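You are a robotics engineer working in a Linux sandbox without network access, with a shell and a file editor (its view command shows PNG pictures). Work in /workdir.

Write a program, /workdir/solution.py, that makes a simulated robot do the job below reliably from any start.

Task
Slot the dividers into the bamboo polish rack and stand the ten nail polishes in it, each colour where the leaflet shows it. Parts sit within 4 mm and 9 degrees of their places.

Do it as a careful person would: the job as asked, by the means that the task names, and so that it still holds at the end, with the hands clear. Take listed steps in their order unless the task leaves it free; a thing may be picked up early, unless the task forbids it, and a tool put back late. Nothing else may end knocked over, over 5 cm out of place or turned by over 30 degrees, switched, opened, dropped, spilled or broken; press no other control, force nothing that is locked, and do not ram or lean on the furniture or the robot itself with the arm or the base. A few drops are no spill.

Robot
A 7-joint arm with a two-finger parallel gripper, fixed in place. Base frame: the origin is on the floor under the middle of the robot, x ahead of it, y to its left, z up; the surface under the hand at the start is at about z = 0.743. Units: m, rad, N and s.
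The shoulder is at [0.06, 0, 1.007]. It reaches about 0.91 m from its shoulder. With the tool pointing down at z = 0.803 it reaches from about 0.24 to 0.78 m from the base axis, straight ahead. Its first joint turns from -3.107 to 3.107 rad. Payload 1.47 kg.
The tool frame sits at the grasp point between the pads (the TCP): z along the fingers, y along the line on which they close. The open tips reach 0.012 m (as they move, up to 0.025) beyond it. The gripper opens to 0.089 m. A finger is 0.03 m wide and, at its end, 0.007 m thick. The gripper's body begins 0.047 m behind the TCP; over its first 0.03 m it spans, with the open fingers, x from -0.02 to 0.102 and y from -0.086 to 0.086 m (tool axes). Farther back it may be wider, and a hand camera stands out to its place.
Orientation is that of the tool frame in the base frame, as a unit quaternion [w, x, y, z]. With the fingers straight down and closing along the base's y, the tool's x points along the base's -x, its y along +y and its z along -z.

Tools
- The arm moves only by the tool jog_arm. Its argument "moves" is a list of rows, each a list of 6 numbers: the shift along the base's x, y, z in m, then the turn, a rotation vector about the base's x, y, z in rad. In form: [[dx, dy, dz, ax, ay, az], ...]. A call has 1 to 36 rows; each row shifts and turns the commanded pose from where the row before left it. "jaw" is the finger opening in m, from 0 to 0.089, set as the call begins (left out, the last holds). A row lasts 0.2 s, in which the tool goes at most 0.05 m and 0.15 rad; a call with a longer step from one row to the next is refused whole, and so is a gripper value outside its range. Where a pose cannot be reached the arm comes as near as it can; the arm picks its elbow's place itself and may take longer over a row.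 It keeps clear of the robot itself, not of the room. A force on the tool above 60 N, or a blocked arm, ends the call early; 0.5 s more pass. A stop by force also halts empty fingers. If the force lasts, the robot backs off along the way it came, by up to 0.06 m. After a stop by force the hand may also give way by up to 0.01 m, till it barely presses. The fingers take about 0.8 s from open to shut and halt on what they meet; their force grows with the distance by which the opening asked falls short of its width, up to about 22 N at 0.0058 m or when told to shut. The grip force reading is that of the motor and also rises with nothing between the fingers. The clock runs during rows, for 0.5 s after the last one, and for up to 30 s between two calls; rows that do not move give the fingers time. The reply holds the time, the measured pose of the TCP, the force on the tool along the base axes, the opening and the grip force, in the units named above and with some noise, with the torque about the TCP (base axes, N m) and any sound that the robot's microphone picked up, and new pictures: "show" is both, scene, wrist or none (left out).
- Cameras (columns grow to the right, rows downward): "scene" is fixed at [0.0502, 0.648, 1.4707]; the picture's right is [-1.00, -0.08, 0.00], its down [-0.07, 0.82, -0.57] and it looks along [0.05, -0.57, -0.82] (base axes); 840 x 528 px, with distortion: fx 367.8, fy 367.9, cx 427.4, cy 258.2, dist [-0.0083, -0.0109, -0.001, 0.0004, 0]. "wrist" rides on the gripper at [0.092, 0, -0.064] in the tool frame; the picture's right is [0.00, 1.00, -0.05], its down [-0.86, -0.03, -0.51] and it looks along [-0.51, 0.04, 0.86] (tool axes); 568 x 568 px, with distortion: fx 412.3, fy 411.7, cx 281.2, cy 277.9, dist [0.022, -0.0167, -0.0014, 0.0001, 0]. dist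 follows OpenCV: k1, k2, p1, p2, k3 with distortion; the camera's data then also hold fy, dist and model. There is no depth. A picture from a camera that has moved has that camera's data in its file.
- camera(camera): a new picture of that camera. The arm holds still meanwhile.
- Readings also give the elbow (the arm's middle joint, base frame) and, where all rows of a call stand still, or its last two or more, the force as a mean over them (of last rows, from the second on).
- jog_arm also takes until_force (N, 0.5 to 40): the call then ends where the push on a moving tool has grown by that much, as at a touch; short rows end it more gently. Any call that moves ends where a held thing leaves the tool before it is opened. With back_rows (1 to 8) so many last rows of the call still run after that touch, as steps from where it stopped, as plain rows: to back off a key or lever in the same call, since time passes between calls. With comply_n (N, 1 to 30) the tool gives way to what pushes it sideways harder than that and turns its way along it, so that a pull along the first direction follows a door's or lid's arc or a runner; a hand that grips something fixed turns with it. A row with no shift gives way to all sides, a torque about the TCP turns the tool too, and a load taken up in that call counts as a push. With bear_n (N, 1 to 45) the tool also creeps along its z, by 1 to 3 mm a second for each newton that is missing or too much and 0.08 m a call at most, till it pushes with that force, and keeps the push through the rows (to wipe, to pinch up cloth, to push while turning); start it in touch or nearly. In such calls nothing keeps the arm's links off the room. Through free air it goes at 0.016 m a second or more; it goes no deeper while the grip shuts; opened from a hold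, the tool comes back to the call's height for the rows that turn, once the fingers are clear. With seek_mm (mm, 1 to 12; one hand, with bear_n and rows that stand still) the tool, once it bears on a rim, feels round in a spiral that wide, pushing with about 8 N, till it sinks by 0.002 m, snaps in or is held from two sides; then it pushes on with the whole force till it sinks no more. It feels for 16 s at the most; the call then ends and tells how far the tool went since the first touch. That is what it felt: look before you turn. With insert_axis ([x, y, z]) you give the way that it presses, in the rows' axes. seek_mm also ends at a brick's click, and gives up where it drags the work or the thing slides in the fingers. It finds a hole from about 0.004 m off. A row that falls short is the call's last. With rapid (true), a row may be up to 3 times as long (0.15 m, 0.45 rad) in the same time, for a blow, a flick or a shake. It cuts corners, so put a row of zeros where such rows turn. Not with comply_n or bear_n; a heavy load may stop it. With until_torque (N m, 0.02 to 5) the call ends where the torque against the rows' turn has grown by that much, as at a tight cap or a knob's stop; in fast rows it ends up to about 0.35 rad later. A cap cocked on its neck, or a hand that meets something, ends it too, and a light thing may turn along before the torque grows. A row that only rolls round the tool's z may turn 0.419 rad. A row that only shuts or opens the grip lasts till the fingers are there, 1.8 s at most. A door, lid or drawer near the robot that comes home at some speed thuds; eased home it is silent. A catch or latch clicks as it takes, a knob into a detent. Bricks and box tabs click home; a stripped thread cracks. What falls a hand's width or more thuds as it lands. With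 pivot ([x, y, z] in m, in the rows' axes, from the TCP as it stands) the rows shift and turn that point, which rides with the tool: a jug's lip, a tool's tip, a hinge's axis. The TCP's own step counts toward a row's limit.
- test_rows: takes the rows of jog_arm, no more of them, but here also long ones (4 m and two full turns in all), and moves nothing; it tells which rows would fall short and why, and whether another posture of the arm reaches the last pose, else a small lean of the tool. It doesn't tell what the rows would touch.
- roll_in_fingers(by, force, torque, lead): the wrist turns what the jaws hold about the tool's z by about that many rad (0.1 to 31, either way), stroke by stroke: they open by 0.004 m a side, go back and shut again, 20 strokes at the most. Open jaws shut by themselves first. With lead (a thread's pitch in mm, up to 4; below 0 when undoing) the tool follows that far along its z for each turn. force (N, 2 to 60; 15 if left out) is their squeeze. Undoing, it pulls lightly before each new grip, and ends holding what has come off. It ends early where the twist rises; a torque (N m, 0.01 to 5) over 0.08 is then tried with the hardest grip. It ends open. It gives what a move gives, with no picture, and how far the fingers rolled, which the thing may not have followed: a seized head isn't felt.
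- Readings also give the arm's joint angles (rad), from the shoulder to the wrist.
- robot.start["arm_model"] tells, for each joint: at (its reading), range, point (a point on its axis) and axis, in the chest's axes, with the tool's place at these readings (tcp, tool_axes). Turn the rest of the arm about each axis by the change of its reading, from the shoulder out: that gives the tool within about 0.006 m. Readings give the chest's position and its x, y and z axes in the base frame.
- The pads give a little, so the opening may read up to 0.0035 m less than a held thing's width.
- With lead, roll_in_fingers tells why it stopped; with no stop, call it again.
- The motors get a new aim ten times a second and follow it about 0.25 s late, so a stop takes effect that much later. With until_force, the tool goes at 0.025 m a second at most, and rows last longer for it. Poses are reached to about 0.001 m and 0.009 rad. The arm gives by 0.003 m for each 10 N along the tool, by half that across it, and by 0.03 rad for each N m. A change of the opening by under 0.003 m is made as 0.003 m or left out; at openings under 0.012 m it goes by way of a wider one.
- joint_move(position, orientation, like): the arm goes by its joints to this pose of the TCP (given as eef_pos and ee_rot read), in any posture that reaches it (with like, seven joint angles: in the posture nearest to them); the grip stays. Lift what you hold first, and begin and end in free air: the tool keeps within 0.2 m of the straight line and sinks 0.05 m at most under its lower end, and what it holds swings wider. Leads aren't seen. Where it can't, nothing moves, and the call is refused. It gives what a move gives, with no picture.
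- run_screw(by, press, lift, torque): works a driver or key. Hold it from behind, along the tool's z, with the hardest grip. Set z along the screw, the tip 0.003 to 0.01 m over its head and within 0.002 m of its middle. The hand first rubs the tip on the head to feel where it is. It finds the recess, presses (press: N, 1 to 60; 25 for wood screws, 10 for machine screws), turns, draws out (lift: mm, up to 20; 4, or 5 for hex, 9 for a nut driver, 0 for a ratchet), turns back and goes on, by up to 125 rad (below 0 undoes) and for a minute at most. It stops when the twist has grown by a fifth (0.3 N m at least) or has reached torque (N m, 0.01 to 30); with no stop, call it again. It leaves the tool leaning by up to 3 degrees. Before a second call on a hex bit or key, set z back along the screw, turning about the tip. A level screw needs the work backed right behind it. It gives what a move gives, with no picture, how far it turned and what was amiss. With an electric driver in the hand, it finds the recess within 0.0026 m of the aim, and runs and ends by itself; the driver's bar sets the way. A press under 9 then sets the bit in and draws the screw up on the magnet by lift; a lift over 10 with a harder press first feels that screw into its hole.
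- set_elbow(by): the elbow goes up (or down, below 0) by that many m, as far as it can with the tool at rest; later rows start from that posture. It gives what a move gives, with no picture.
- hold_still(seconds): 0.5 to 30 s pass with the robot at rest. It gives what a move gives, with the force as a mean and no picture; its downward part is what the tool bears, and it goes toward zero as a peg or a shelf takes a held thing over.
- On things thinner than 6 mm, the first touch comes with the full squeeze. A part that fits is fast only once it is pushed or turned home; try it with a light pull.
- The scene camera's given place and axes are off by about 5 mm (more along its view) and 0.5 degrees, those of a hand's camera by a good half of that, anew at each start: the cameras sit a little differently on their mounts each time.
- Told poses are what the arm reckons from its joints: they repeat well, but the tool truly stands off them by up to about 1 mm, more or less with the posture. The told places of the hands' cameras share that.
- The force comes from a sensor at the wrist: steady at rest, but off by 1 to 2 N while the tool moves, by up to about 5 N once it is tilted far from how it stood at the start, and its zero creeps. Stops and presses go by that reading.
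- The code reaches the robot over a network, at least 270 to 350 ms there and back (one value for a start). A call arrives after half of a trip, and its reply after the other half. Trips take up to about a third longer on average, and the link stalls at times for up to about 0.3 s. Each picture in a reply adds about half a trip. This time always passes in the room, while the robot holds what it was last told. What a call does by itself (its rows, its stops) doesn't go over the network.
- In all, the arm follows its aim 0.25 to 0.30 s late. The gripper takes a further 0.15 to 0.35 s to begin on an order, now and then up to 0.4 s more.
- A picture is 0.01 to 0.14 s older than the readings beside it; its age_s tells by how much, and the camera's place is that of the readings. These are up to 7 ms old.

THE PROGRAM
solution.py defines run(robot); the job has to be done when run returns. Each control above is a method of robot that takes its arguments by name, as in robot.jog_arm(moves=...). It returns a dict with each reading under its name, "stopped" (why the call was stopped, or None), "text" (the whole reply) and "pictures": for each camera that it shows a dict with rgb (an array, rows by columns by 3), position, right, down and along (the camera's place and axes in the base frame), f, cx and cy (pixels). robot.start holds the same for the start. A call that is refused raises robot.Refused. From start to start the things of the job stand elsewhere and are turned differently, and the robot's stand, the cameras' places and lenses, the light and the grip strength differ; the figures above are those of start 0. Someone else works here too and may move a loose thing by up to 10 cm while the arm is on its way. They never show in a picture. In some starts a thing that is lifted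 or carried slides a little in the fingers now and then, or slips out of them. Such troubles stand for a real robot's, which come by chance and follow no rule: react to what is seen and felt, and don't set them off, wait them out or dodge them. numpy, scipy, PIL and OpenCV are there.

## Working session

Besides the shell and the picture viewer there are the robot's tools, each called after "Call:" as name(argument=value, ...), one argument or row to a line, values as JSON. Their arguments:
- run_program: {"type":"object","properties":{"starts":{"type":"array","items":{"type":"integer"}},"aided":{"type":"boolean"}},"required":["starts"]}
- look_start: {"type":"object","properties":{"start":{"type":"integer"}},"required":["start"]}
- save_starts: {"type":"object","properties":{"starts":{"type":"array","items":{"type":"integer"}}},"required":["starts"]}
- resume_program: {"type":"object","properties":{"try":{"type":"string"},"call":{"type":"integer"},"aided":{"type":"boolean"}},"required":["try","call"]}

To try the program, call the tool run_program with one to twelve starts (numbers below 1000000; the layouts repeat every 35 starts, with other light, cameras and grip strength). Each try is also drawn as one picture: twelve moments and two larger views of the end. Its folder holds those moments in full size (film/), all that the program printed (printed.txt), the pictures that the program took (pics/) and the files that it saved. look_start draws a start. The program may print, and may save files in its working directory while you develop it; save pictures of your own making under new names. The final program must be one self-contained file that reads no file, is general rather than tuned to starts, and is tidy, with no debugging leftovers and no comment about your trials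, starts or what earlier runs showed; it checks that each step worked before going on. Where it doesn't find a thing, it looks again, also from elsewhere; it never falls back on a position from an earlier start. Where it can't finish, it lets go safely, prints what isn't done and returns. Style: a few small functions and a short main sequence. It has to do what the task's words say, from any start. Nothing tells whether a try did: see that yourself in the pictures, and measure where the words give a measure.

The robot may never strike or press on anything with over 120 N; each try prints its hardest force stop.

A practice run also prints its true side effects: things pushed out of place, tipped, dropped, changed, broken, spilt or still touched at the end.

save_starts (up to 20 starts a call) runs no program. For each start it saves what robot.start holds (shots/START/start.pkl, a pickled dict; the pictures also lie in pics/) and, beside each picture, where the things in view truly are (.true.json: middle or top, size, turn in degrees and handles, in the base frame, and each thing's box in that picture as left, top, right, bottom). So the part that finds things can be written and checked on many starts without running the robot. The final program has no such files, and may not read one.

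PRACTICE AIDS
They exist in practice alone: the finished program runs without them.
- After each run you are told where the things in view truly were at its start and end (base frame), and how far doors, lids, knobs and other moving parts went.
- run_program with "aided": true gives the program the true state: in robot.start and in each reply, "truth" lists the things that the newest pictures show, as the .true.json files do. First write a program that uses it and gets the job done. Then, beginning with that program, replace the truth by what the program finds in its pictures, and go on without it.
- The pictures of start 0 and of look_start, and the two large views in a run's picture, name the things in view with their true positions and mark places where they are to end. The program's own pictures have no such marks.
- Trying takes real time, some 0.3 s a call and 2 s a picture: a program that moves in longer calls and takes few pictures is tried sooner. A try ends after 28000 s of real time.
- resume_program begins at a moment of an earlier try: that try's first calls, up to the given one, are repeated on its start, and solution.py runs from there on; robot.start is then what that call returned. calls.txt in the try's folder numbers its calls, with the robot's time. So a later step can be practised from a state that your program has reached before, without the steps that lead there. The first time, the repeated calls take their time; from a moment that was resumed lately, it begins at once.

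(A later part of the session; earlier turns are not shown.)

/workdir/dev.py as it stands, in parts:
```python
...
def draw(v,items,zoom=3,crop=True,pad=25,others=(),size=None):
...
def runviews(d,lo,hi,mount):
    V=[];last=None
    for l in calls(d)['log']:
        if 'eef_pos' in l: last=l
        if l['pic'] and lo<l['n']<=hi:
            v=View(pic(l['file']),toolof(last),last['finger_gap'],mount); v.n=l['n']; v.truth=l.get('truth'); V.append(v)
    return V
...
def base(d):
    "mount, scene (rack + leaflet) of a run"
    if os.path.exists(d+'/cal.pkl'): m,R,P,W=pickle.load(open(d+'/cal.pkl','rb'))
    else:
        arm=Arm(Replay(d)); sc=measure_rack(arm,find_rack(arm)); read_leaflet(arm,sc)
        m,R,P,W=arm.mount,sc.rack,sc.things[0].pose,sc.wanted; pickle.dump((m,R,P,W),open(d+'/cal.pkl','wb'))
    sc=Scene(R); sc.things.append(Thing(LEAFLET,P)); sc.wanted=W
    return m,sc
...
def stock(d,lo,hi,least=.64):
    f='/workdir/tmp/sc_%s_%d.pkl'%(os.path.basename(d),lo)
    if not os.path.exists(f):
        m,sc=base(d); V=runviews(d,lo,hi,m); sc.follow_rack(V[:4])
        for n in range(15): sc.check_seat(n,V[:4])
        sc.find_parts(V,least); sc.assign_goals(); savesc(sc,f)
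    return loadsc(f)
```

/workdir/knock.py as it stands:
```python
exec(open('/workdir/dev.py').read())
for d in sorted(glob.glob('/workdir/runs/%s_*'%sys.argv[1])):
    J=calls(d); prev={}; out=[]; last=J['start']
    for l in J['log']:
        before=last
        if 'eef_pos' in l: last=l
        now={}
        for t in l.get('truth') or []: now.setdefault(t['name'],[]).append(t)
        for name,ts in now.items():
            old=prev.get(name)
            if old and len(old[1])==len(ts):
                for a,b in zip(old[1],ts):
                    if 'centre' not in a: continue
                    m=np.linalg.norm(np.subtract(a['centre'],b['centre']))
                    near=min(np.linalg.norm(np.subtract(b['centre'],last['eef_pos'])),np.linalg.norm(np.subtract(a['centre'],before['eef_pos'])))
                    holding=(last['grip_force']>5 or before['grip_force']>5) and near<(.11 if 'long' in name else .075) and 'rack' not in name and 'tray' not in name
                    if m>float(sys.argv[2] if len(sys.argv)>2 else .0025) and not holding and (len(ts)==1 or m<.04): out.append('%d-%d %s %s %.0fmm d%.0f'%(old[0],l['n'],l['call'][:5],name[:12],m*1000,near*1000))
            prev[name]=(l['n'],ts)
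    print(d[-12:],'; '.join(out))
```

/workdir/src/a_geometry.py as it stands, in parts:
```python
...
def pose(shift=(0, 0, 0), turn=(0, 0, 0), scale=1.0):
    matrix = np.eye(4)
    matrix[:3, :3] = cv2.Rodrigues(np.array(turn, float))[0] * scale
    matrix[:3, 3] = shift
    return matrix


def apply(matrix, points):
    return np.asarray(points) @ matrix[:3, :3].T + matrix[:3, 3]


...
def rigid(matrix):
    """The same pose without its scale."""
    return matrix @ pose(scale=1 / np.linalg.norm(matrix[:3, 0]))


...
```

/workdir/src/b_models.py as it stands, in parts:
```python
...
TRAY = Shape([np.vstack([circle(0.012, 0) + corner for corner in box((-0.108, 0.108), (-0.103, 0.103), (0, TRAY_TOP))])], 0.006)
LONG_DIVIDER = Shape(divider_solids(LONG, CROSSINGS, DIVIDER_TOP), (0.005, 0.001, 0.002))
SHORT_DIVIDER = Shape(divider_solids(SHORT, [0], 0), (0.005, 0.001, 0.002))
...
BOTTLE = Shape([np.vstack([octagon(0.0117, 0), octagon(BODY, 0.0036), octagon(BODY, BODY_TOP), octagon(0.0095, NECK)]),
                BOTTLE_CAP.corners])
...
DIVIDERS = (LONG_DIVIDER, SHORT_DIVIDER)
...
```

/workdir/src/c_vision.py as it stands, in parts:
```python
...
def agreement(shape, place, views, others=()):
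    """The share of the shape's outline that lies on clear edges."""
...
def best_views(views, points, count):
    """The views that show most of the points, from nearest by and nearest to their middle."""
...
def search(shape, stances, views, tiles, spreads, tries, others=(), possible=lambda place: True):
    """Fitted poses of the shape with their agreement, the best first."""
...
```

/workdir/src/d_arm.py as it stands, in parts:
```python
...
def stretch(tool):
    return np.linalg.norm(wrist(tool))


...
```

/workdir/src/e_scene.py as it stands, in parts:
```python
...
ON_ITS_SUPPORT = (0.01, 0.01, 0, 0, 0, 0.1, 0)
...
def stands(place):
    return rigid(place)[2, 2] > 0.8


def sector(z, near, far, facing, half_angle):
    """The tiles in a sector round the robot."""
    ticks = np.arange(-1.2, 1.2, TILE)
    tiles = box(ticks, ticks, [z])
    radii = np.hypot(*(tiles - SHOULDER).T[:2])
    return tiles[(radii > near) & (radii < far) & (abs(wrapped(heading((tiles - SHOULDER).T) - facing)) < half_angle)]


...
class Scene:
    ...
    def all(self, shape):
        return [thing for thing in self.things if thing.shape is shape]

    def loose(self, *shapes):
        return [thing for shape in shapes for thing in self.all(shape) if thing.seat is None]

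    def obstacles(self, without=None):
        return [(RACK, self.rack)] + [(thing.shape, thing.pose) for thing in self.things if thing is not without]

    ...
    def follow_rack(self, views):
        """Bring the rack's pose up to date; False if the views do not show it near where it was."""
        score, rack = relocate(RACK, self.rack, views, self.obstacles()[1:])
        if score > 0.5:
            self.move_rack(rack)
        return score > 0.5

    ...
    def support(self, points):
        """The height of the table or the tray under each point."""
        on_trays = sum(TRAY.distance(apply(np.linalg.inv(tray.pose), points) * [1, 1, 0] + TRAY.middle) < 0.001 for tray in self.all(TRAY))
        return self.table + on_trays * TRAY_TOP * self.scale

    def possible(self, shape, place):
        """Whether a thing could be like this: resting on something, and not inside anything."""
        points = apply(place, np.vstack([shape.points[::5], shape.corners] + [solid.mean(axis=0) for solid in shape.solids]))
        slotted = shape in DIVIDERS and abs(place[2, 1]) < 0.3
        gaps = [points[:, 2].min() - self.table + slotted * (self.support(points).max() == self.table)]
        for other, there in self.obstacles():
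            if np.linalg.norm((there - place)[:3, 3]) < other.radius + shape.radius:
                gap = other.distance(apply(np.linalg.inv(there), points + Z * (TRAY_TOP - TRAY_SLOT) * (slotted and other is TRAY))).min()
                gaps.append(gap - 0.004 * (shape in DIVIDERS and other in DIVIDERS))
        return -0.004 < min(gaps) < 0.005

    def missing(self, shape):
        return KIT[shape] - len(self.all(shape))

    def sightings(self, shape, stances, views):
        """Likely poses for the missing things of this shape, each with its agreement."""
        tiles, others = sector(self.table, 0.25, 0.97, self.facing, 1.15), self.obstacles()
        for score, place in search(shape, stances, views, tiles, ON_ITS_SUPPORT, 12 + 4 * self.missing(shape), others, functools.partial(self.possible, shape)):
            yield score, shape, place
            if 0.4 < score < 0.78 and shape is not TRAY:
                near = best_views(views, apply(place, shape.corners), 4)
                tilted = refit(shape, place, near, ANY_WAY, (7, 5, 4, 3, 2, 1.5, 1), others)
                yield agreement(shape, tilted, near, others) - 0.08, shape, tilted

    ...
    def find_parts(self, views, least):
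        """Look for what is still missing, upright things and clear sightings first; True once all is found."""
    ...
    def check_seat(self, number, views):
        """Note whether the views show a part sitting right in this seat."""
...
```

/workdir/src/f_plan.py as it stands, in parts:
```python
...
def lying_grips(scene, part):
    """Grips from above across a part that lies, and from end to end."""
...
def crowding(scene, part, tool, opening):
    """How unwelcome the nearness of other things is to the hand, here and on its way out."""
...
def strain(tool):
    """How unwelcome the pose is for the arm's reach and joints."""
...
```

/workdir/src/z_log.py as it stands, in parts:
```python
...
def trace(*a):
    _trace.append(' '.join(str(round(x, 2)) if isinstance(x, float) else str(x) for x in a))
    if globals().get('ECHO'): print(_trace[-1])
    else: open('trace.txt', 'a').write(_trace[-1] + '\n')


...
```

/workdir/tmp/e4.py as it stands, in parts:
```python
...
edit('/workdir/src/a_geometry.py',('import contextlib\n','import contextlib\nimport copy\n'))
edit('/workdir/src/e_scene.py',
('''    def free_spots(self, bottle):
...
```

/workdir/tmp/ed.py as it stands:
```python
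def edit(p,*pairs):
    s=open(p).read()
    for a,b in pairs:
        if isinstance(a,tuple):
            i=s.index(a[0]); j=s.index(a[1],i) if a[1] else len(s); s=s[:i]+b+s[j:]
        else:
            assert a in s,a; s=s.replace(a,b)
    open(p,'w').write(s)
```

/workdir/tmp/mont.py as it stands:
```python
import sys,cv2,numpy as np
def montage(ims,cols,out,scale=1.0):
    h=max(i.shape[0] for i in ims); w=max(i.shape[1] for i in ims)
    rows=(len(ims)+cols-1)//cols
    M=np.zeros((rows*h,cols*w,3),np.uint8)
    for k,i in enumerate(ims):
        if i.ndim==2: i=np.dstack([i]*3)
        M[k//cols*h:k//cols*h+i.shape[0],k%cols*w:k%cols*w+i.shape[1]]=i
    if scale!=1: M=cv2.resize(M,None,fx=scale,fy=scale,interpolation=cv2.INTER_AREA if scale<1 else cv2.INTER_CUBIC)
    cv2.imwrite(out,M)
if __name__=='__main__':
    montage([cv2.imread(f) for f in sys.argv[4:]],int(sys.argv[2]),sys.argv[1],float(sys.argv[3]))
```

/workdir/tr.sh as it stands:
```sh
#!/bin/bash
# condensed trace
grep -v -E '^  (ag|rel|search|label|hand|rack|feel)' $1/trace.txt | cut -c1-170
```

Call:
run_program(
  starts=[244,192,193,199,200,201,202,203],
  aided=true,
)

```text
start 244: the program ran to its end; ended at 1589 s after 844 calls; force stops 0; side effects: none; picture: runs/016_start244/film.png
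truly, at the start (base frame, m): bamboo polish rack middle [0.455, 0.273, 0.757], turned 41.0 degrees; long divider middle [0.697, 0.162, 0.762], turned 138.0 degrees; short divider middle [0.312, 0.571, 0.762], turned 128.0 degrees; short divider middle [0.349, 0.6, 0.762], turned 128.0 degrees; short divider middle [0.375, 0.49, 0.762], turned 128.0 degrees; short divider middle [0.412, 0.519, 0.762], turned 128.0 degrees; pink nail polish middle [0.771, -0.035, 0.756], turned 179.0 degrees; black nail polish middle [0.218, 0.507, 0.792], turned 104.0 degrees; teal nail polish middle [0.319, 0.268, 0.756], turned -90.0 degrees; red nail polish middle [0.628, 0.134, 0.792], turned -89.0 degrees; orange nail polish middle [0.616, 0.03, 0.792], turned 101.0 degrees; yellow nail polish middle [0.345, 0.434, 0.792], turned 162.0 degrees; purple nail polish middle [0.252, 0.566, 0.792], turned -133.0 degrees; blue nail polish middle [0.697, 0.092, 0.792], turned 168.0 degrees; green nail polish middle [0.522, 0.129, 0.792], turned -65.0 degrees; white nail polish middle [0.173, 0.385, 0.759], turned 130.0 degrees
truly, at the end (base frame, m): bamboo polish rack middle [0.456, 0.274, 0.757], turned 42.0 degrees; long divider middle [0.456, 0.274, 0.768], turned -137.0 degrees; short divider middle [0.493, 0.309, 0.768], turned 132.0 degrees; short divider middle [0.418, 0.24, 0.768], turned 132.0 degrees; short divider middle [0.468, 0.286, 0.768], turned 132.0 degrees; short divider middle [0.443, 0.263, 0.768], turned -47.0 degrees; pink nail polish middle [0.394, 0.242, 0.787], turned 133.0 degrees; black nail polish middle [0.42, 0.265, 0.787], turned 42.0 degrees; teal nail polish middle [0.445, 0.286, 0.787], turned -44.0 degrees; red nail polish middle [0.469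, 0.309, 0.787], turned -47.0 degrees; orange nail polish middle [0.495, 0.333, 0.787], turned 134.0 degrees; yellow nail polish middle [0.419, 0.216, 0.787], turned 43.0 degrees; purple nail polish middle [0.443, 0.239, 0.787], turned -135.0 degrees; blue nail polish middle [0.468, 0.261, 0.787], turned -136.0 degrees; green nail polish middle [0.492, 0.286, 0.787], turned -47.0 degrees; white nail polish middle [0.518, 0.308, 0.787], turned -138.0 degrees
The dividers and the polishes sit in the rack as the leaflet shows.

start 192: the program ran to its end; ended at 1220 s after 675 calls; force stops 0; side effects: none; picture: runs/016_start192/film.png
truly, at the start (base frame, m): bamboo polish rack middle [0.483, 0.288, 0.75], turned 8.0 degrees; long divider middle [0.68, 0.168, 0.755], turned 134.0 degrees; short divider middle [0.282, 0.539, 0.755], turned 126.0 degrees; short divider middle [0.321, 0.567, 0.755], turned 126.0 degrees; short divider middle [0.343, 0.454, 0.755], turned 126.0 degrees; short divider middle [0.382, 0.482, 0.755], turned 126.0 degrees; yellow nail polish middle [0.177, 0.467, 0.786], turned -122.0 degrees; blue nail polish middle [0.692, -0.016, 0.771], turned 38.0 degrees; teal nail polish middle [0.266, 0.345, 0.786], turned 173.0 degrees; orange nail polish middle [0.216, 0.4, 0.786], turned 168.0 degrees; green nail polish middle [0.712, 0.192, 0.786], turned -148.0 degrees; red nail polish middle [0.535, 0.085, 0.786], turned -87.0 degrees; pink nail polish middle [0.577, -0.021, 0.771], turned -114.0 degrees; black nail polish middle [0.519, 0.011, 0.771], turned -1.0 degrees; purple nail polish middle [0.265, 0.423, 0.786], turned 28.0 degrees; white nail polish middle [0.252, 0.496, 0.786], turned -79.0 degrees
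truly, at the end (base frame, m): bamboo polish rack middle [0.484, 0.288, 0.75], turned 8.0 degrees; long divider middle [0.484, 0.288, 0.761], turned -172.0 degrees; short divider middle [0.432, 0.281, 0.761], turned -82.0 degrees; short divider middle [0.467, 0.286, 0.761], turned -82.0 degrees; short divider middle [0.501, 0.291, 0.761], turned 98.0 degrees; short divider middle [0.536, 0.295, 0.761], turned 98.0 degrees; yellow nail polish middle [0.412, 0.296, 0.781], turned -172.0 degrees; blue nail polish middle [0.447, 0.301, 0.781], turned 8.0 degrees; teal nail polish middle [0.482, 0.306, 0.781], turned 97.0 degrees; orange nail polish middle [0.517, 0.311, 0.781], turned 99.0 degrees; green nail polish middle [0.551, 0.315, 0.781], turned -172.0 degrees; red nail polish middle [0.418, 0.261, 0.781], turned 8.0 degrees; pink nail polish middle [0.451, 0.266, 0.781], turned 9.0 degrees; black nail polish middle [0.488, 0.271, 0.781], turned 8.0 degrees; purple nail polish middle [0.521, 0.276, 0.781], turned 7.0 degrees; white nail polish middle [0.556, 0.28, 0.781], turned -84.0 degrees
The dividers and the polishes sit in the rack as the leaflet shows.

start 193: the program ran to its end; ended at 1507 s after 790 calls; force stops 0; side effects: none; picture: runs/016_start193/film.png
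truly, at the start (base frame, m): bamboo polish rack middle [0.574, 0.216, 0.747], turned -61.0 degrees; long divider middle [0.805, 0.099, 0.752], turned 140.0 degrees; short divider middle [0.449, 0.503, 0.752], turned 123.0 degrees; short divider middle [0.49, 0.529, 0.752], turned 123.0 degrees; short divider middle [0.507, 0.414, 0.752], turned 123.0 degrees; short divider middle [0.547, 0.441, 0.752], turned 123.0 degrees; pink nail polish middle [0.717, -0.114, 0.768], turned -70.0 degrees; black nail polish middle [0.649, 0.021, 0.782], turned 25.0 degrees; orange nail polish middle [0.453, 0.416, 0.782], turned 76.0 degrees; purple nail polish middle [0.834, 0.009, 0.782], turned 172.0 degrees; teal nail polish middle [0.407, 0.296, 0.782], turned -59.0 degrees; red nail polish middle [0.383, 0.378, 0.782], turned -87.0 degrees; blue nail polish middle [0.676, -0.081, 0.768], turned 49.0 degrees; yellow nail polish middle [0.371, 0.339, 0.782], turned 35.0 degrees; green nail polish middle [0.816, 0.253, 0.746], turned -140.0 degrees; white nail polish middle [0.328, 0.441, 0.782], turned 98.0 degrees
truly, at the end (base frame, m): bamboo polish rack middle [0.573, 0.218, 0.747], turned -61.0 degrees; long divider middle [0.573, 0.218, 0.758], turned -61.0 degrees; short divider middle [0.582, 0.203, 0.758], turned -151.0 degrees; short divider middle [0.548, 0.264, 0.758], turned -151.0 degrees; short divider middle [0.565, 0.234, 0.758], turned 29.0 degrees; short divider middle [0.599, 0.172, 0.758], turned 30.0 degrees; pink nail polish middle [0.554, 0.287, 0.778], turned -61.0 degrees; black nail polish middle [0.572, 0.258, 0.778], turned 121.0 degrees; orange nail polish middle [0.589, 0.227, 0.778], turned 29.0 degrees; purple nail polish middle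 [0.607, 0.197, 0.778], turned 29.0 degrees; teal nail polish middle [0.623, 0.166, 0.778], turned -59.0 degrees; red nail polish middle [0.523, 0.271, 0.778], turned -151.0 degrees; blue nail polish middle [0.541, 0.242, 0.778], turned -60.0 degrees; yellow nail polish middle [0.559, 0.208, 0.778], turned 29.0 degrees; green nail polish middle [0.574, 0.179, 0.778], turned 29.0 degrees; white nail polish middle [0.594, 0.149, 0.778], turned 29.0 degrees
The dividers and the polishes sit in the rack as the leaflet shows.

start 199: the program ran to its end; ended at 1342 s after 721 calls; force stops 0; side effects: none; picture: runs/016_start199/film.png
truly, at the start (base frame, m): bamboo polish rack middle [0.578, 0.219, 0.765], turned 54.0 degrees; long divider middle [0.813, 0.158, 0.77], turned 151.0 degrees; short divider middle [0.432, 0.513, 0.77], turned 134.0 degrees; short divider middle [0.467, 0.547, 0.77], turned 134.0 degrees; short divider middle [0.506, 0.437, 0.77], turned 134.0 degrees; short divider middle [0.541, 0.471, 0.77], turned 134.0 degrees; pink nail polish middle [0.766, -0.106, 0.786], turned 143.0 degrees; black nail polish middle [0.757, 0.087, 0.801], turned 155.0 degrees; orange nail polish middle [0.306, 0.441, 0.801], turned 78.0 degrees; purple nail polish middle [0.464, 0.397, 0.801], turned -92.0 degrees; teal nail polish middle [0.37, 0.471, 0.801], turned -53.0 degrees; red nail polish middle [0.369, 0.377, 0.801], turned 32.0 degrees; blue nail polish middle [0.69, -0.029, 0.786], turned -161.0 degrees; yellow nail polish middle [0.714, 0.048, 0.801], turned -31.0 degrees; green nail polish middle [0.812, 0.213, 0.801], turned 19.0 degrees; white nail polish middle [0.44, 0.318, 0.801], turned -79.0 degrees
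truly, at the end (base frame, m): bamboo polish rack middle [0.579, 0.22, 0.765], turned 53.0 degrees; long divider middle [0.579, 0.221, 0.776], turned -127.0 degrees; short divider middle [0.568, 0.207, 0.776], turned 143.0 degrees; short divider middle [0.61, 0.263, 0.776], turned 143.0 degrees; short divider middle [0.589, 0.235, 0.776], turned -37.0 degrees; short divider middle [0.547, 0.178, 0.776], turned -37.0 degrees; pink nail polish middle [0.521, 0.174, 0.796], turned 143.0 degrees; black nail polish middle [0.544, 0.203, 0.796], turned -127.0 degrees; orange nail polish middle [0.565, 0.232, 0.796], turned 53.0 degrees; purple nail polish middle [0.586, 0.26, 0.796], turned -127.0 degrees; teal nail polish middle [0.607, 0.289, 0.796], turned -36.0 degrees; red nail polish middle [0.551, 0.153, 0.796], turned -38.0 degrees; blue nail polish middle [0.571, 0.181, 0.796], turned -126.0 degrees; yellow nail polish middle [0.593, 0.211, 0.796], turned -37.0 degrees; green nail polish middle [0.614, 0.238, 0.796], turned 54.0 degrees; white nail polish middle [0.635, 0.267, 0.796], turned -127.0 degrees
The dividers and the polishes sit in the rack as the leaflet shows.

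start 200: the program ran to its end; ended at 1264 s after 677 calls; force stops 0; side effects: none; picture: runs/016_start200/film.png
truly, at the start (base frame, m): bamboo polish rack middle [0.474, 0.31, 0.764], turned 74.0 degrees; long divider middle [0.694, 0.249, 0.769], turned 153.0 degrees; short divider middle [0.311, 0.582, 0.769], turned -55.0 degrees; short divider middle [0.354, 0.613, 0.769], turned 125.0 degrees; short divider middle [0.378, 0.488, 0.769], turned 125.0 degrees; short divider middle [0.42, 0.518, 0.769], turned 125.0 degrees; yellow nail polish middle [0.324, 0.397, 0.803], turned 157.0 degrees; blue nail polish middle [0.799, -0.038, 0.763], turned -34.0 degrees; teal nail polish middle [0.689, 0.088, 0.803], turned 91.0 degrees; orange nail polish middle [0.513, 0.072, 0.787], turned 162.0 degrees; green nail polish middle [0.274, 0.359, 0.803], turned 130.0 degrees; red nail polish middle [0.257, 0.543, 0.803], turned 154.0 degrees; pink nail polish middle [0.56, 0.133, 0.803], turned -7.0 degrees; black nail polish middle [0.255, 0.467, 0.803], turned 79.0 degrees; purple nail polish middle [0.613, 0.125, 0.803], turned -103.0 degrees; white nail polish middle [0.164, 0.521, 0.803], turned -59.0 degrees
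truly, at the end (base frame, m): bamboo polish rack middle [0.474, 0.31, 0.764], turned 74.0 degrees; long divider middle [0.473, 0.31, 0.776], turned -106.0 degrees; short divider middle [0.468, 0.291, 0.776], turned 164.0 degrees; short divider middle [0.479, 0.329, 0.776], turned -16.0 degrees; short divider middle [0.457, 0.255, 0.776], turned -16.0 degrees; short divider middle [0.489, 0.366, 0.776], turned 164.0 degrees; yellow nail polish middle [0.434, 0.242, 0.798], turned 164.0 degrees; blue nail polish middle [0.445, 0.279, 0.798], turned -16.0 degrees; teal nail polish middle [0.456, 0.316, 0.798], turned 163.0 degrees; orange nail polish middle [0.465, 0.353, 0.798], turned 165.0 degrees; green nail polish middle [0.477, 0.389, 0.798], turned 73.0 degrees; red nail polish middle [0.472, 0.232, 0.798], turned 73.0 degrees; pink nail polish middle [0.482, 0.268, 0.798], turned -16.0 degrees; black nail polish middle [0.492, 0.303, 0.798], turned 74.0 degrees; purple nail polish middle [0.503, 0.342, 0.798], turned -16.0 degrees; white nail polish middle [0.512, 0.379, 0.798], turned -105.0 degrees
The dividers and the polishes sit in the rack as the leaflet shows.

start 201: the program ran to its end; ended at 641 s after 341 calls; force stops 0; side effects: none; picture: runs/016_start201/film.png
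truly, at the start (base frame, m): bamboo polish rack middle [0.545, 0.315, 0.754], turned 19.0 degrees; long divider middle [0.78, 0.194, 0.759], turned 118.0 degrees; short divider middle [0.384, 0.594, 0.759], turned 134.0 degrees; short divider middle [0.422, 0.631, 0.759], turned 134.0 degrees; short divider middle [0.464, 0.51, 0.759], turned 134.0 degrees; short divider middle [0.502, 0.547, 0.759], turned 134.0 degrees; pink nail polish middle [0.634, -0.034, 0.777], turned -175.0 degrees; black nail polish middle [0.648, 0.102, 0.793], turned 111.0 degrees; teal nail polish middle [0.38, 0.474, 0.793], turned -24.0 degrees; red nail polish middle [0.28, 0.518, 0.793], turned 66.0 degrees; orange nail polish middle [0.604, 0.033, 0.777], turned -99.0 degrees; yellow nail polish middle [0.317, 0.437, 0.793], turned 51.0 degrees; purple nail polish middle [0.38, 0.372, 0.793], turned -27.0 degrees; blue nail polish middle [0.592, 0.091, 0.777], turned 126.0 degrees; green nail polish middle [0.395, 0.537, 0.793], turned 153.0 degrees; white nail polish middle [0.638, 0.195, 0.793], turned 140.0 degrees
truly, at the end (base frame, m): bamboo polish rack middle [0.545, 0.315, 0.754], turned 19.0 degrees; long divider middle [0.783, 0.199, 0.753], turned 116.0 degrees; short divider middle [0.384, 0.594, 0.759], turned 134.0 degrees; short divider middle [0.422, 0.631, 0.759], turned 134.0 degrees; short divider middle [0.464, 0.51, 0.759], turned 134.0 degrees; short divider middle [0.502, 0.547, 0.759], turned 134.0 degrees; pink nail polish middle [0.634, -0.034, 0.777], turned -175.0 degrees; black nail polish middle [0.65, 0.103, 0.793], turned 111.0 degrees; teal nail polish middle [0.38, 0.474, 0.793], turned -24.0 degrees; red nail polish middle [0.28, 0.518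, 0.793], turned 66.0 degrees; orange nail polish middle [0.604, 0.033, 0.777], turned -99.0 degrees; yellow nail polish middle [0.317, 0.437, 0.793], turned 51.0 degrees; purple nail polish middle [0.38, 0.372, 0.793], turned -27.0 degrees; blue nail polish middle [0.592, 0.091, 0.777], turned 126.0 degrees; green nail polish middle [0.395, 0.537, 0.793], turned 153.0 degrees; white nail polish middle [0.639, 0.196, 0.793], turned 139.0 degrees
Not done (there is no safe grip for the long divider): the long divider, short divider 1, short divider 2, short divider 3, short divider 4, polish 1 of the back row, polish 2 of the back row, polish 3 of the back row, polish 4 of the back row, polish 5 of the back row, polish 1 of the front row, polish 2 of the front row, polish 3 of the front row, polish 4 of the front row, polish 5 of the front row

start 202: the program ran to its end; ended at 1293 s after 739 calls; force stops 0; side effects: none; picture: runs/016_start202/film.png
truly, at the start (base frame, m): bamboo polish rack middle [0.567, 0.309, 0.753], turned -47.0 degrees; long divider middle [0.811, 0.195, 0.758], turned 132.0 degrees; short divider middle [0.426, 0.581, 0.758], turned 126.0 degrees; short divider middle [0.468, 0.611, 0.758], turned 126.0 degrees; short divider middle [0.494, 0.489, 0.758], turned 126.0 degrees; short divider middle [0.535, 0.52, 0.758], turned 126.0 degrees; pink nail polish middle [0.681, -0.06, 0.751], turned 41.0 degrees; black nail polish middle [0.789, 0.131, 0.791], turned 105.0 degrees; teal nail polish middle [0.457, 0.434, 0.791], turned -5.0 degrees; red nail polish middle [0.384, 0.568, 0.791], turned -46.0 degrees; orange nail polish middle [0.66, 0.037, 0.775], turned 152.0 degrees; yellow nail polish middle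 [0.305, 0.491, 0.791], turned 113.0 degrees; purple nail polish middle [0.648, 0.133, 0.791], turned -178.0 degrees; blue nail polish middle [0.393, 0.501, 0.791], turned -93.0 degrees; green nail polish middle [0.704, 0.156, 0.791], turned 35.0 degrees; white nail polish middle [0.275, 0.408, 0.775], turned 94.0 degrees
truly, at the end (base frame, m): bamboo polish rack middle [0.567, 0.309, 0.753], turned -48.0 degrees; long divider middle [0.567, 0.309, 0.764], turned 132.0 degrees; short divider middle [0.58, 0.295, 0.764], turned 42.0 degrees; short divider middle [0.605, 0.267, 0.764], turned -138.0 degrees; short divider middle [0.555, 0.323, 0.764], turned 42.0 degrees; short divider middle [0.529, 0.351, 0.764], turned 42.0 degrees; pink nail polish middle [0.531, 0.378, 0.786], turned 42.0 degrees; black nail polish middle [0.556, 0.351, 0.786], turned 41.0 degrees; teal nail polish middle [0.581, 0.321, 0.786], turned -48.0 degrees; red nail polish middle [0.606, 0.294, 0.786], turned 42.0 degrees; orange nail polish middle [0.631, 0.266, 0.786], turned 132.0 degrees; yellow nail polish middle [0.503, 0.353, 0.786], turned 132.0 degrees; purple nail polish middle [0.529, 0.325, 0.786], turned 132.0 degrees; blue nail polish middle [0.554, 0.297, 0.786], turned -138.0 degrees; green nail polish middle [0.579, 0.269, 0.786], turned -48.0 degrees; white nail polish middle [0.606, 0.24, 0.786], turned 42.0 degrees
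The dividers and the polishes sit in the rack as the leaflet shows.

start 203: the program ran to its end; ended at 2519 s after 1429 calls; force stops 0; side effects: polish green on the floor; picture: runs/016_start203/film.png
truly, at the start (base frame, m): bamboo polish rack middle [0.511, -0.164, 0.753], turned -91.0 degrees; long divider middle [0.545, -0.394, 0.758], turned 89.0 degrees; short divider middle [0.554, 0.139, 0.758], turned 91.0 degrees; short divider middle [0.603, 0.139, 0.758], turned 90.0 degrees; short divider middle [0.555, 0.033, 0.758], turned 90.0 degrees; short divider middle [0.603, 0.033, 0.758], turned 90.0 degrees; pink nail polish middle [0.307, -0.514, 0.774], turned -171.0 degrees; black nail polish middle [0.447, 0.142, 0.789], turned -25.0 degrees; orange nail polish middle [0.41, -0.548, 0.774], turned 92.0 degrees; purple nail polish middle [0.459, 0.048, 0.789], turned 179.0 degrees; teal nail polish middle [0.496, -0.489, 0.789], turned 104.0 degrees; red nail polish middle [0.58, -0.43, 0.789], turned -72.0 degrees; blue nail polish middle [0.354, -0.361, 0.774], turned -24.0 degrees; yellow nail polish middle [0.44, -0.002, 0.789], turned 63.0 degrees; green nail polish middle [0.424, 0.102, 0.789], turned 116.0 degrees; white nail polish middle [0.49, 0.108, 0.789], turned 104.0 degrees
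truly, at the end (base frame, m): bamboo polish rack middle [0.512, -0.163, 0.753], turned -91.0 degrees; long divider middle [0.512, -0.162, 0.764], turned 89.0 degrees; short divider middle [0.511, -0.215, 0.764], turned -1.0 degrees; short divider middle [0.513, -0.145, 0.764], turned 179.0 degrees; short divider middle [0.512, -0.18, 0.764], turned 179.0 degrees; short divider middle [0.514, -0.11, 0.764], turned -1.0 degrees; pink nail polish middle [0.531, -0.091, 0.784], turned 178.0 degrees; black nail polish middle [0.531, -0.127, 0.784], turned -92.0 degrees; orange nail polish middle [0.53, -0.163, 0.784], turned 89.0 degrees; purple nail polish middle [0.53, -0.198, 0.784], turned 88.0 degrees; teal nail polish middle [0.529, -0.233, 0.784], turned 88.0 degrees; red nail polish middle [0.496, -0.092, 0.784], turned -1.0 degrees; blue nail polish middle [0.496, -0.127, 0.784], turned 180.0 degrees; yellow nail polish middle [0.494, -0.162, 0.784], turned 88.0 degrees; white nail polish middle [0.494, -0.233, 0.784], turned 92.0 degrees; second polish tray middle [0.48, -0.393, 0.744], turned -91.0 degrees
Not done (polish 4 of the front row is not to be seen): polish 4 of the front row
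```

```bash
cd /workdir; python3 knock.py 016 | cut -c1-300; for s in 244 192 193 199 200 201 202 203; do echo == $s; ./tr.sh runs/016_start$s | grep -E 'TROUBLE|REFUSED|ASIDE|!' | grep -v slipped| cut -c1-100 | head -8; done; cat > tmp/t23.py <<'E'
exec(open('/workdir/dev.py').read())
d='runs/016_start201'; n=[int(l.split()[0]) for l in open(d+'/trace.txt') if ' STOCK' in l or ' stock:' in l][2:4]
sc=stock(d,*n,.56); p=sc.loose(LONG_DIVIDER)[0]; print(d,p.pose,stands(p.pose),len(sc.things))
G=list(lying_grips(sc,p)); print(len(G),np.array(sorted(((round(g.cost,1),round(strain(rigid(p.pose)@g.tool),1),round(crowding(sc,p,rigid(p.pose)@g.tool,g.opening),1),round(g.width*1000),round(stretch(rigid(p.pose)@g.tool),3)) for g in G),key=lambda r:r[-1])[:8]).tolist())
E
python3 tmp/t23.py
```

```text
016_start192 
016_start193 
016_start199 173-174 jog_a green nail p 4mm d108
016_start200 257-258 jog_a yellow nail  5mm d140; 257-258 jog_a green nail p 6mm d110; 257-258 jog_a red nail pol 7mm d136; 257-258 jog_a black nail p 7mm d79; 257-258 jog_a white nail p 7mm d98
016_start201 
016_start202 
016_start203 643-644 jog_a green nail p 757mm d238
016_start244 
== 244
143 ASIDE goal 0 [0.69 0.16] cost 3.98 w 33 lean 0>0 up 0 0
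310 ASIDE goal 4 [0.32 0.56] cost 5.16 w 33 lean 10>10 up 0 0
   REFUSED 343 joint_move it found no way there; nothing moved [0.65 0.23 0.   1.86 0.   1.05 1.5 ]
417 ASIDE goal 5 [ 0.74 -0.04] cost 2.37 w 28 lean 10>10 up 0 0
436 ASIDE goal 7 [0.32 0.3 ] cost 4.86 w 13 lean 32>60 up 0 1
477 ASIDE goal 5 [0.34 0.57] cost 1.74 w 28 lean 45>45 up 0 1
   ! 573 jog_arm None {'heard': 'thud'}
   ! 635 jog_arm None {'heard': 'thud'}
== 192
263 ASIDE goal 4 [0.38 0.48] cost 4.8 w 34 lean 20>20 up 0 0
619 ASIDE goal 11 [ 0.59 -0.04] cost 4.05 w 14 lean 30>60 up 0 1
== 193
149 ASIDE goal 0 [0.81 0.1 ] cost 5.06 w 34 lean 10>10 up 0 0
316 ASIDE goal 4 [0.54 0.43] cost 3.03 w 34 lean 0>0 up 0 0
566 ASIDE goal 8 [ 0.79 -0.02] cost 2.6 w 29 lean 20>20 up 0 0
   REFUSED 578 joint_move it found no way there; nothing moved [-0.06  0.8   0.    1.07  0.23  1.53 
   REFUSED 579 joint_move it found no way there; nothing moved [-0.01  0.91  0.    0.89 -0.05  1.41 
589 ASIDE goal 8 [0.68 0.02] cost 1.73 w 14 lean 30>60 up 0 1
715 ASIDE goal 13 [0.79 0.22] cost 2.94 w 29 lean 30>30 up 0 0
734 ASIDE goal 13 [0.66 0.08] cost 1.78 w 29 lean 45>45 up 0 1
== 199
143 ASIDE goal 0 [0.8  0.15] cost 7.73 w 35 lean 20>20 up 0 0
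310 ASIDE goal 4 [0.47 0.55] cost 4.92 w 35 lean 10>10 up 0 0
   ! 427 jog_arm None {'heard': 'thud'}
560 ASIDE goal 9 [0.38 0.46] cost 2.31 w 14 lean 30>60 up 0 1
== 200
227 ASIDE goal 4 [0.41 0.51] cost 5.06 w 38 lean 20>20 up 0 0
394 ASIDE goal 6 [ 0.76 -0.02] cost 1.98 w 32 lean 20>20 up 0 0
413 ASIDE goal 8 [0.51 0.08] cost 1.95 w 15 lean 30>60 up 0 1
516 ASIDE goal 6 [0.65 0.29] cost 1.51 w 32 lean 45>45 up 0 1
== 201
149 TROUBLE there is no safe grip for the long divider
197 TROUBLE there is no safe grip for the long divider
245 TROUBLE there is no safe grip for the long divider
293 TROUBLE there is no safe grip for the long divider
341 TROUBLE there is no safe grip for the long divider
== 202
240 TROUBLE the fingers did not close on the part
   REFUSED 337 joint_move it found no way there; nothing moved [ 0.49  0.84  0.    0.9  -0.09  1.74 
   ! 381 jog_arm None {'heard': 'thud'}
474 ASIDE goal 5 [ 0.71 -0.03] cost 2.42 w 15 lean 30>60 up 0 1
578 ASIDE goal 8 [0.4  0.55] cost 2.01 w 15 lean 30>60 up 0 1
== 203
   ! 96 jog_arm None {'heard': 'thud'}
274 ASIDE goal 3 [0.56 0.03] cost 3.78 w 35 lean 0>0 up 0 0
316 TROUBLE there is no safe grip for short divider 4
   ! 644 jog_arm None {'heard': 'thud'}
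786 ASIDE goal 11 [ 0.34 -0.36] cost 4.22 w 14 lean 30>60 up 0 1
828 TROUBLE polish 4 of the front row is not to be seen
949 TROUBLE polish 4 of the front row is not to be seen
1069 TROUBLE polish 4 of the front row is not to be seen
runs/016_start201 [[-0.466 -0.     0.947  0.766]
 [ 0.947 -0.     0.466  0.191]
 [ 0.     1.056  0.     0.754]
 [ 0.     0.     0.     1.   ]] False 18
66 [[1.9, inf, 0.0, 38.0, 0.661], [2.6, inf, 0.0, 38.0, 0.661], [2.6, inf, 0.0, 38.0, 0.661], [2.1, inf, 0.0, 38.0, 0.662], [2.3, inf, 0.0, 38.0, 0.662], [2.3, inf, 0.0, 38.0, 0.662], [3.1, inf, 0.0, 38.0, 0.663], [3.2, inf, 0.0, 38.0, 0.663]]
```

```bash
cd /workdir && sed -n '/^2[0-9][0-9] DROP/,/^3[6-9][0-9] INSERT/p' runs/016_start203/trace.txt | grep -v check_seat | cut -c1-140 | head -60; echo; sed -n '/^2[0-3][0-9]  stock/,/^3[0-9][0-9] INSERT/p' runs/016_start202/trace.txt | grep -v check_seat | cut -c1-140 | head -24
```

```text
228  stock: LE_ LO0@0 SH1@1 SH2@2 SH3@3 TR TR BO14 BO8 BO7 BO9 BO10 BO12 BO11 BO13 BO6 BO5_ SH4
228 INSERT goal 4 [ 0.87 -0.27] cost 10.57 w 3 lean 29>15 up 1 1
  rel SHORT 0.61 [0.88 3.84]
  ag pick SHORT 0.61
  rel SHORT 0.69 [2.5  2.48]
  ag pick SHORT 0.66
  feel 1.5 [-1.5, 0.6, 0.4]
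240 TROUBLE the fingers did not close on the part
241 STOCK
  rel RACK 0.82 [-0.06  0.01]
  search TRAY 83 83 49 48 46 43 41 37 32 32 25
  search SHORT 71 53 43 41 41 38 37 36 34 34 31
  search BOTTL 89 86 86 85 83 82 81 79 68 48 47 39
  search BOTTL 85 64 40 37 37 36 32 31 31
  search BOTTL 41 40 39 38 36 35 35
  search SHORT 47 38 34 34 25 0 0 0
  search SHORT 42 38 37 35 31 25 21 17
  search SHORT 39 39 37 34 34 33 22
  search SHORT 81 73 70 65 53 50 48 44 41 38
  search SHORT 78 47 43 43 43 43 36 34 33
325  stock: LE_ LO0@0 SH1@1 SH2@2 SH3@3 TR TR BO14 BO10 BO7 BO8 BO11 BO12 BO9 BO13 BO5_ BO6 SH4
325 INSERT goal 4 [0.47 0.61] cost 2.3 w 3 lean 20>20 up 1 1
```

```bash
cd /workdir && sed -n '/^1[0-9][0-9] DROP/,/^228  stock/p' runs/016_start202/trace.txt | grep -v check_seat | cut -c1-100; sed -n '/^1[0-9][0-9] DROP/,/^3[6-9][0-9] INSERT/p' runs/016_start203/trace.txt | grep -E 'stock|SHORT [0-9][0-9] |TROUB|INSERT|ASIDE|DROP' | cut -c1-140 | head -40; cat > tmp/t25.py <<'E'
exec(open('/workdir/dev.py').read())
ims=[]
for d,lo,hi in (('runs/016_start202',179,228),('runs/016_start203',204,253)):
    n=[int(l.split()[0]) for l in open(d+'/trace.txt') if ' STOCK' in l or ' stock:' in l]; print(n)
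    lo,hi=[(a,b) for a,b in zip(n[::2],n[1::2]) if b<300][-1]
    sc=stock(d,lo,hi,.65); m,_=base(d); VV=runviews(d,lo,hi,m)
    for p in sc.loose(SHORT_DIVIDER):
        V=best_views(VV,apply(p.pose,p.shape.corners),4); print(p.pose[:3,3],rigid(p.pose)[:3,2],len(V),[round(agreement(p.shape,p.pose,[v],sc.obstacles(p)),2) for v in V])
        ims+=[draw(v,[(p.shape,p.pose)],pad=40,size=310) for v in (V*4)[:4]]
montage(ims,4,'/workdir/tmp/m.jpg',1)
E
python3 tmp/t25.py
```

```text
176 DROP
179 TROUBLE a part slipped out of the fingers
180 STOCK
  rel RACK 0.83 [-0.01 -0.29]
  search TRAY 87 83 49 46 44 43 38 32 31 26
  search SHORT 72 44 42 40 38 37 36 35 34 32
  search BOTTL 88 86 85 85 84 84 84 81 70 48 47 38
  search BOTTL 86 64 40 39 38 38 36 35 32 29
  search SHORT 39 36 35 33 33 32 21 0 0 0
  search SHORT 37 37 35 34 30 27 26
  search SHORT 38 37 37 36 34 33 32 32 21
  search SHORT 73 70 67 66 61 55 53 51 49 46 41 37
228  stock: LE_ LO0@0 SH1@1 SH2@2 SH3@3 TR TR BO14 BO8 BO7 BO9 BO10 BO12 BO11 BO13 BO6 BO5_ SH4
180 DROP
183 TROUBLE a part slipped out of the fingers
  search SHORT 81 79 69 57 44 44 42 39 39 36 34 32
  search SHORT 90 53 51 51 48 48 42
  search SHORT 45 40 33 32 29 28 26 25 19 17
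  search SHORT 46 36 34 32 31 29 28 25 23 22 20 13
  search SHORT 74 66 65 62 62 60 60 55 45
232  stock: LE_ LO0@0 TR TR SH1 SH2 BO14 BO5 BO9 BO11 BO12 BO10 BO7 BO13 BO8 SH3_ SH4 BO6
232 INSERT goal 1 [0.6  0.03] cost 0.76 w 3 lean 10>10 up 1 1
253 INSERT goal 2 [0.6  0.14] cost 0.9 w 3 lean 10>10 up 1 1
274 ASIDE goal 3 [0.56 0.03] cost 3.78 w 35 lean 0>0 up 0 0
294 INSERT goal 3 [ 0.39 -0.45] cost 3.3 w 3 lean 54>0 up 0 1
316 TROUBLE there is no safe grip for short divider 4
  search SHORT 68 53 51 45 43 41 39 39
  search SHORT 50 40 31 31 28 27 27 27 26 24 19
  search SHORT 37 37 35 33 31 31 28 25 23 23 23
  search SHORT 72 70 65 64 62 60 59 57 41 40
  search SHORT 81 70 67 67 55 48 44 32
401  stock: LE_ LO0@0 SH1@1 SH2@2 SH3@3 TR TR BO14 BO5 BO9 BO11 BO12 BO10 BO13 BO7 BO8 BO6 SH4
401 INSERT goal 4 [0.56 0.14] cost 0.88 w 3 lean 10>10 up 1 1
422 INSERT goal 5 [ 0.31 -0.51] cost 0.25 w 14 lean 0>0 up 1 1
443 INSERT goal 9 [ 0.49 -0.49] cost 0.03 w 14 lean 0>0 up 1 1
464 INSERT goal 7 [ 0.41 -0.55] cost 0.37 w 14 lean 0>0 up 1 1
485 INSERT goal 8 [0.46 0.05] cost 0.11 w 14 lean 0>0 up 1 1
506 INSERT goal 6 [0.45 0.14] cost 0.13 w 14 lean 0>0 up 1 1
527 INSERT goal 14 [0.49 0.11] cost 0.02 w 14 lean 0>0 up 1 1
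548 INSERT goal 11 [ 0.35 -0.36] cost 0.01 w 14 lean 0>0 up 1 1
558 DROP
561 TROUBLE a part slipped out of the fingers
610  stock: LE_ LO0@0 SH1@1 SH2@2 SH3@3 SH4@4 BO5@5 BO6@6 BO7@7 BO8@8 BO9@9 BO14@14 TR TR BO12 BO13 BO10 BO11_
610 INSERT goal 12 [ 0.44 -0.  ] cost 0.05 w 14 lean 0>0 up 1 1
631 INSERT goal 13 [0.42 0.1 ] cost 1.02 w 14 lean 0>0 up 1 1
641 DROP
644 TROUBLE a part slipped out of the fingers
765  stock: LE_ LO0@0 SH1@1 SH2@2 SH3@3 SH4@4 BO5@5 BO6@6 BO7@7 BO8@8 BO9@9 BO12@12 BO14@14 TR TR BO10 BO11_
765 INSERT goal 10 [ 0.58 -0.43] cost 0.05 w 14 lean 0>0 up 1 1
786 ASIDE goal 11 [ 0.34 -0.36] cost 4.22 w 14 lean 30>60 up 0 1
806 INSERT goal 11 [ 0.46 -0.39] cost 1.33 w 14 lean 0>0 up 1 1
828 TROUBLE polish 4 of the front row is not to be seen
949  stock: LE_ LO0@0 SH1@1 SH2@2 SH3@3 SH4@4 BO5@5 BO6@6 BO7@7 BO8@8 BO9@9 BO10@10 BO11@11 BO12@12 BO14@14 TR TR
[33, 81, 180, 228, 241, 325, 383, 431, 509, 557, 726, 738]
[ 0.872 -0.27   0.735] [-0.295  0.302  0.906] 1 [np.float64(0.73)]
[36, 84, 98, 146, 184, 232, 317, 401, 562, 610, 645, 765, 829, 949, 949, 1069, 1069, 1189, 1189, 1309, 1309, 1429]
[0.604 0.033 0.741] [0. 0. 1.] 4 [np.float64(0.78), np.float64(0.75), np.float64(0.7), np.float64(0.75)]
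[0.603 0.139 0.741] [0. 0. 1.] 4 [np.float64(0.8), np.float64(0.77), np.float64(0.75), np.float64(0.56)]
[0.561 0.035 0.753] [-1.  0.  0.] 4 [np.float64(0.86), np.float64(0.86), np.float64(0.8), np.float64(0.83)]
[0.877 0.471 0.738] [-0.037 -0.421  0.906] 1 [np.float64(0.74)]
```

View /workdir/tmp/m.jpg

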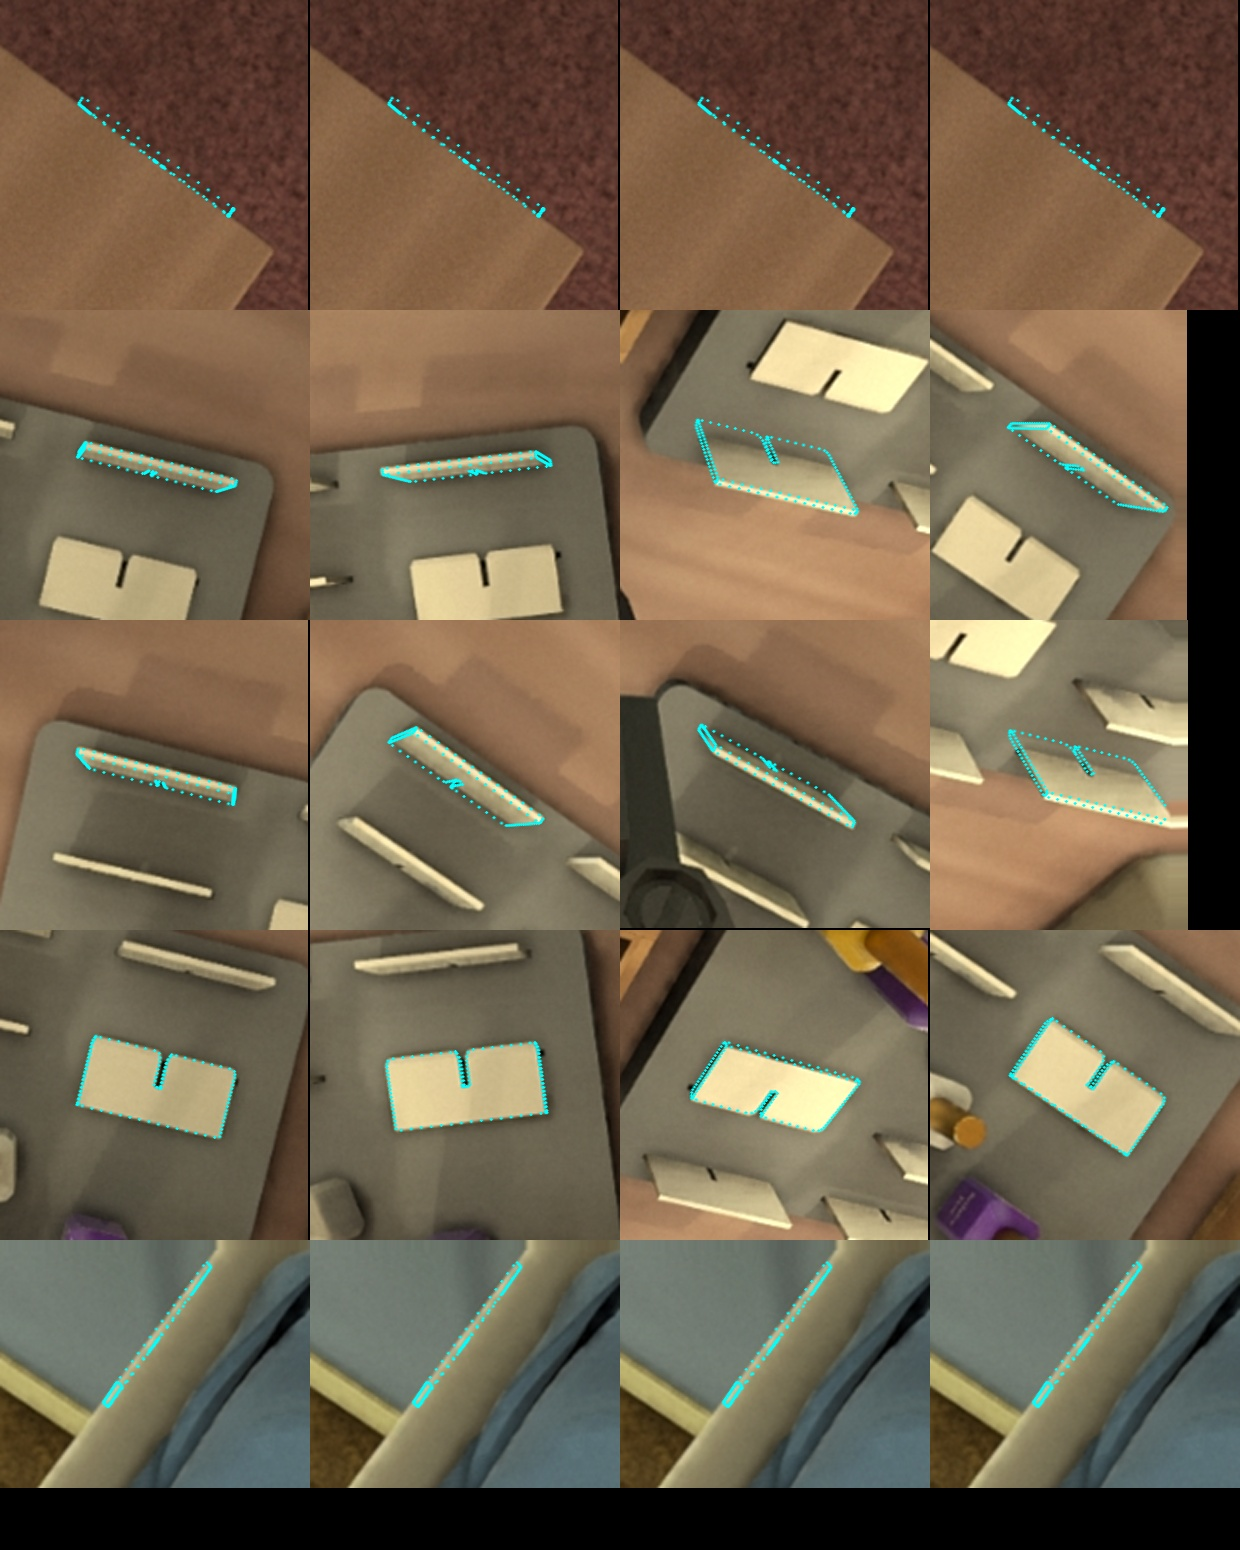

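```bash
cd /workdir && cat > tmp/e5.py <<'E'
from ed import edit
edit('/workdir/src/e_scene.py',
('''        gaps = [points[:, 2].min() - self.table + slotted * (self.support(points).max() == self.table)]
''','''        propped = shape in DIVIDERS and abs(rigid(place)[2, 1]) < 0.98
        gaps = [np.inf if propped else points[:, 2].min() - self.table]
'''),
('''        tiles, others = sector(self.table, 0.25, 0.97, self.facing, 1.15), self.obstacles()
        for score, place in search(shape, stances, views, tiles, ON_ITS_SUPPORT, 12 + 4 * self.missing(shape), others, functools.partial(self.possible, shape)):
''','''        def likely(place):
            return self.possible(shape, place) and len(best_views(views, apply(place, shape.corners), 2)) == 2
        tiles, others = sector(self.table, 0.25, 0.97, self.facing, 1.15), self.obstacles()
        for score, place in search(shape, stances, views, tiles, ON_ITS_SUPPORT, 12 + 4 * self.missing(shape), others, likely):
'''))
E
cd tmp && python3 e5.py && cd .. && cat > tmp/t26.py <<'E'
exec(open('/workdir/dev.py').read())
from multiprocessing import Pool
cv2.setNumThreads(1)
def job(a):
    d,lo,hi=a; m,sc=base(d); V=runviews(d,lo,hi,m)[:16]; sc.follow_rack(V[:4]); t0=time.time()
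    T=[t for v in V for t in v.truth or [] if 'centre' in t]
    for n in range(15): sc.check_seat(n,V[:4])
    S=[]; orig=sc.sightings
    def sg(*a):
        r=list(orig(*a)); S.extend(r); return r
    sc.sightings=sg; ok=sc.find_parts(V,.65)
    def true(shape,p):
        key={BOTTLE:'nail polish',TRAY:'tray',LONG_DIVIDER:'long div',SHORT_DIVIDER:'short div'}[shape]
        return min([np.linalg.norm(apply(p,shape.middle)-t['centre']) for t in T if key in t['name']]+[1])
    out='%s %d %s %.0fs'%(d[-12:],lo,ok,time.time()-t0)
    for nm,shape in (('B',BOTTLE),('S',SHORT_DIVIDER),('L',LONG_DIVIDER)):
        R=sorted([(s,true(shape,p),apply(p,shape.middle)) for s,sh,p in S if sh is shape],key=lambda r:-r[0]); D=[]
        for r in R:
            if all(np.linalg.norm(r[2]-q[2])>.03 for q in D): D.append(r)
        if D: out+=' | %s %d true>=%.2f false<=%.2f'%(nm,sum(r[1]<.006 for r in D),min([r[0] for r in D if r[1]<.006]+[9]),max([r[0] for r in D if r[1]>=.006]+[0]))
    bad=[(round(true(t.shape,t.pose),3)) for t in sc.loose(BOTTLE,*DIVIDERS) if true(t.shape,t.pose)>.005]
    return out+(' BAD %s'%bad if bad else '')
jobs=[]
for d in sorted(glob.glob('runs/01[456]_*')):
    n=[int(l.split()[0]) for l in open(d+'/trace.txt') if ' STOCK' in l or ' stock:' in l]
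    seg=[(d,a,b) for a,b in zip(n[::2],n[1::2]) if b-a>40]
    jobs+=seg[:1] if '014' in d else seg[1:3]
with Pool(2) as P:
    for r in P.imap(job,jobs): print(r,flush=True)
E
timeout 3000 python3 tmp/t26.py > tmp/t26.out 2>&1; cat tmp/t26.out
```

```text
Still running in the background as job /tmp/bash_jobs.1000/fe1d401efe95 (pid 6100).
```

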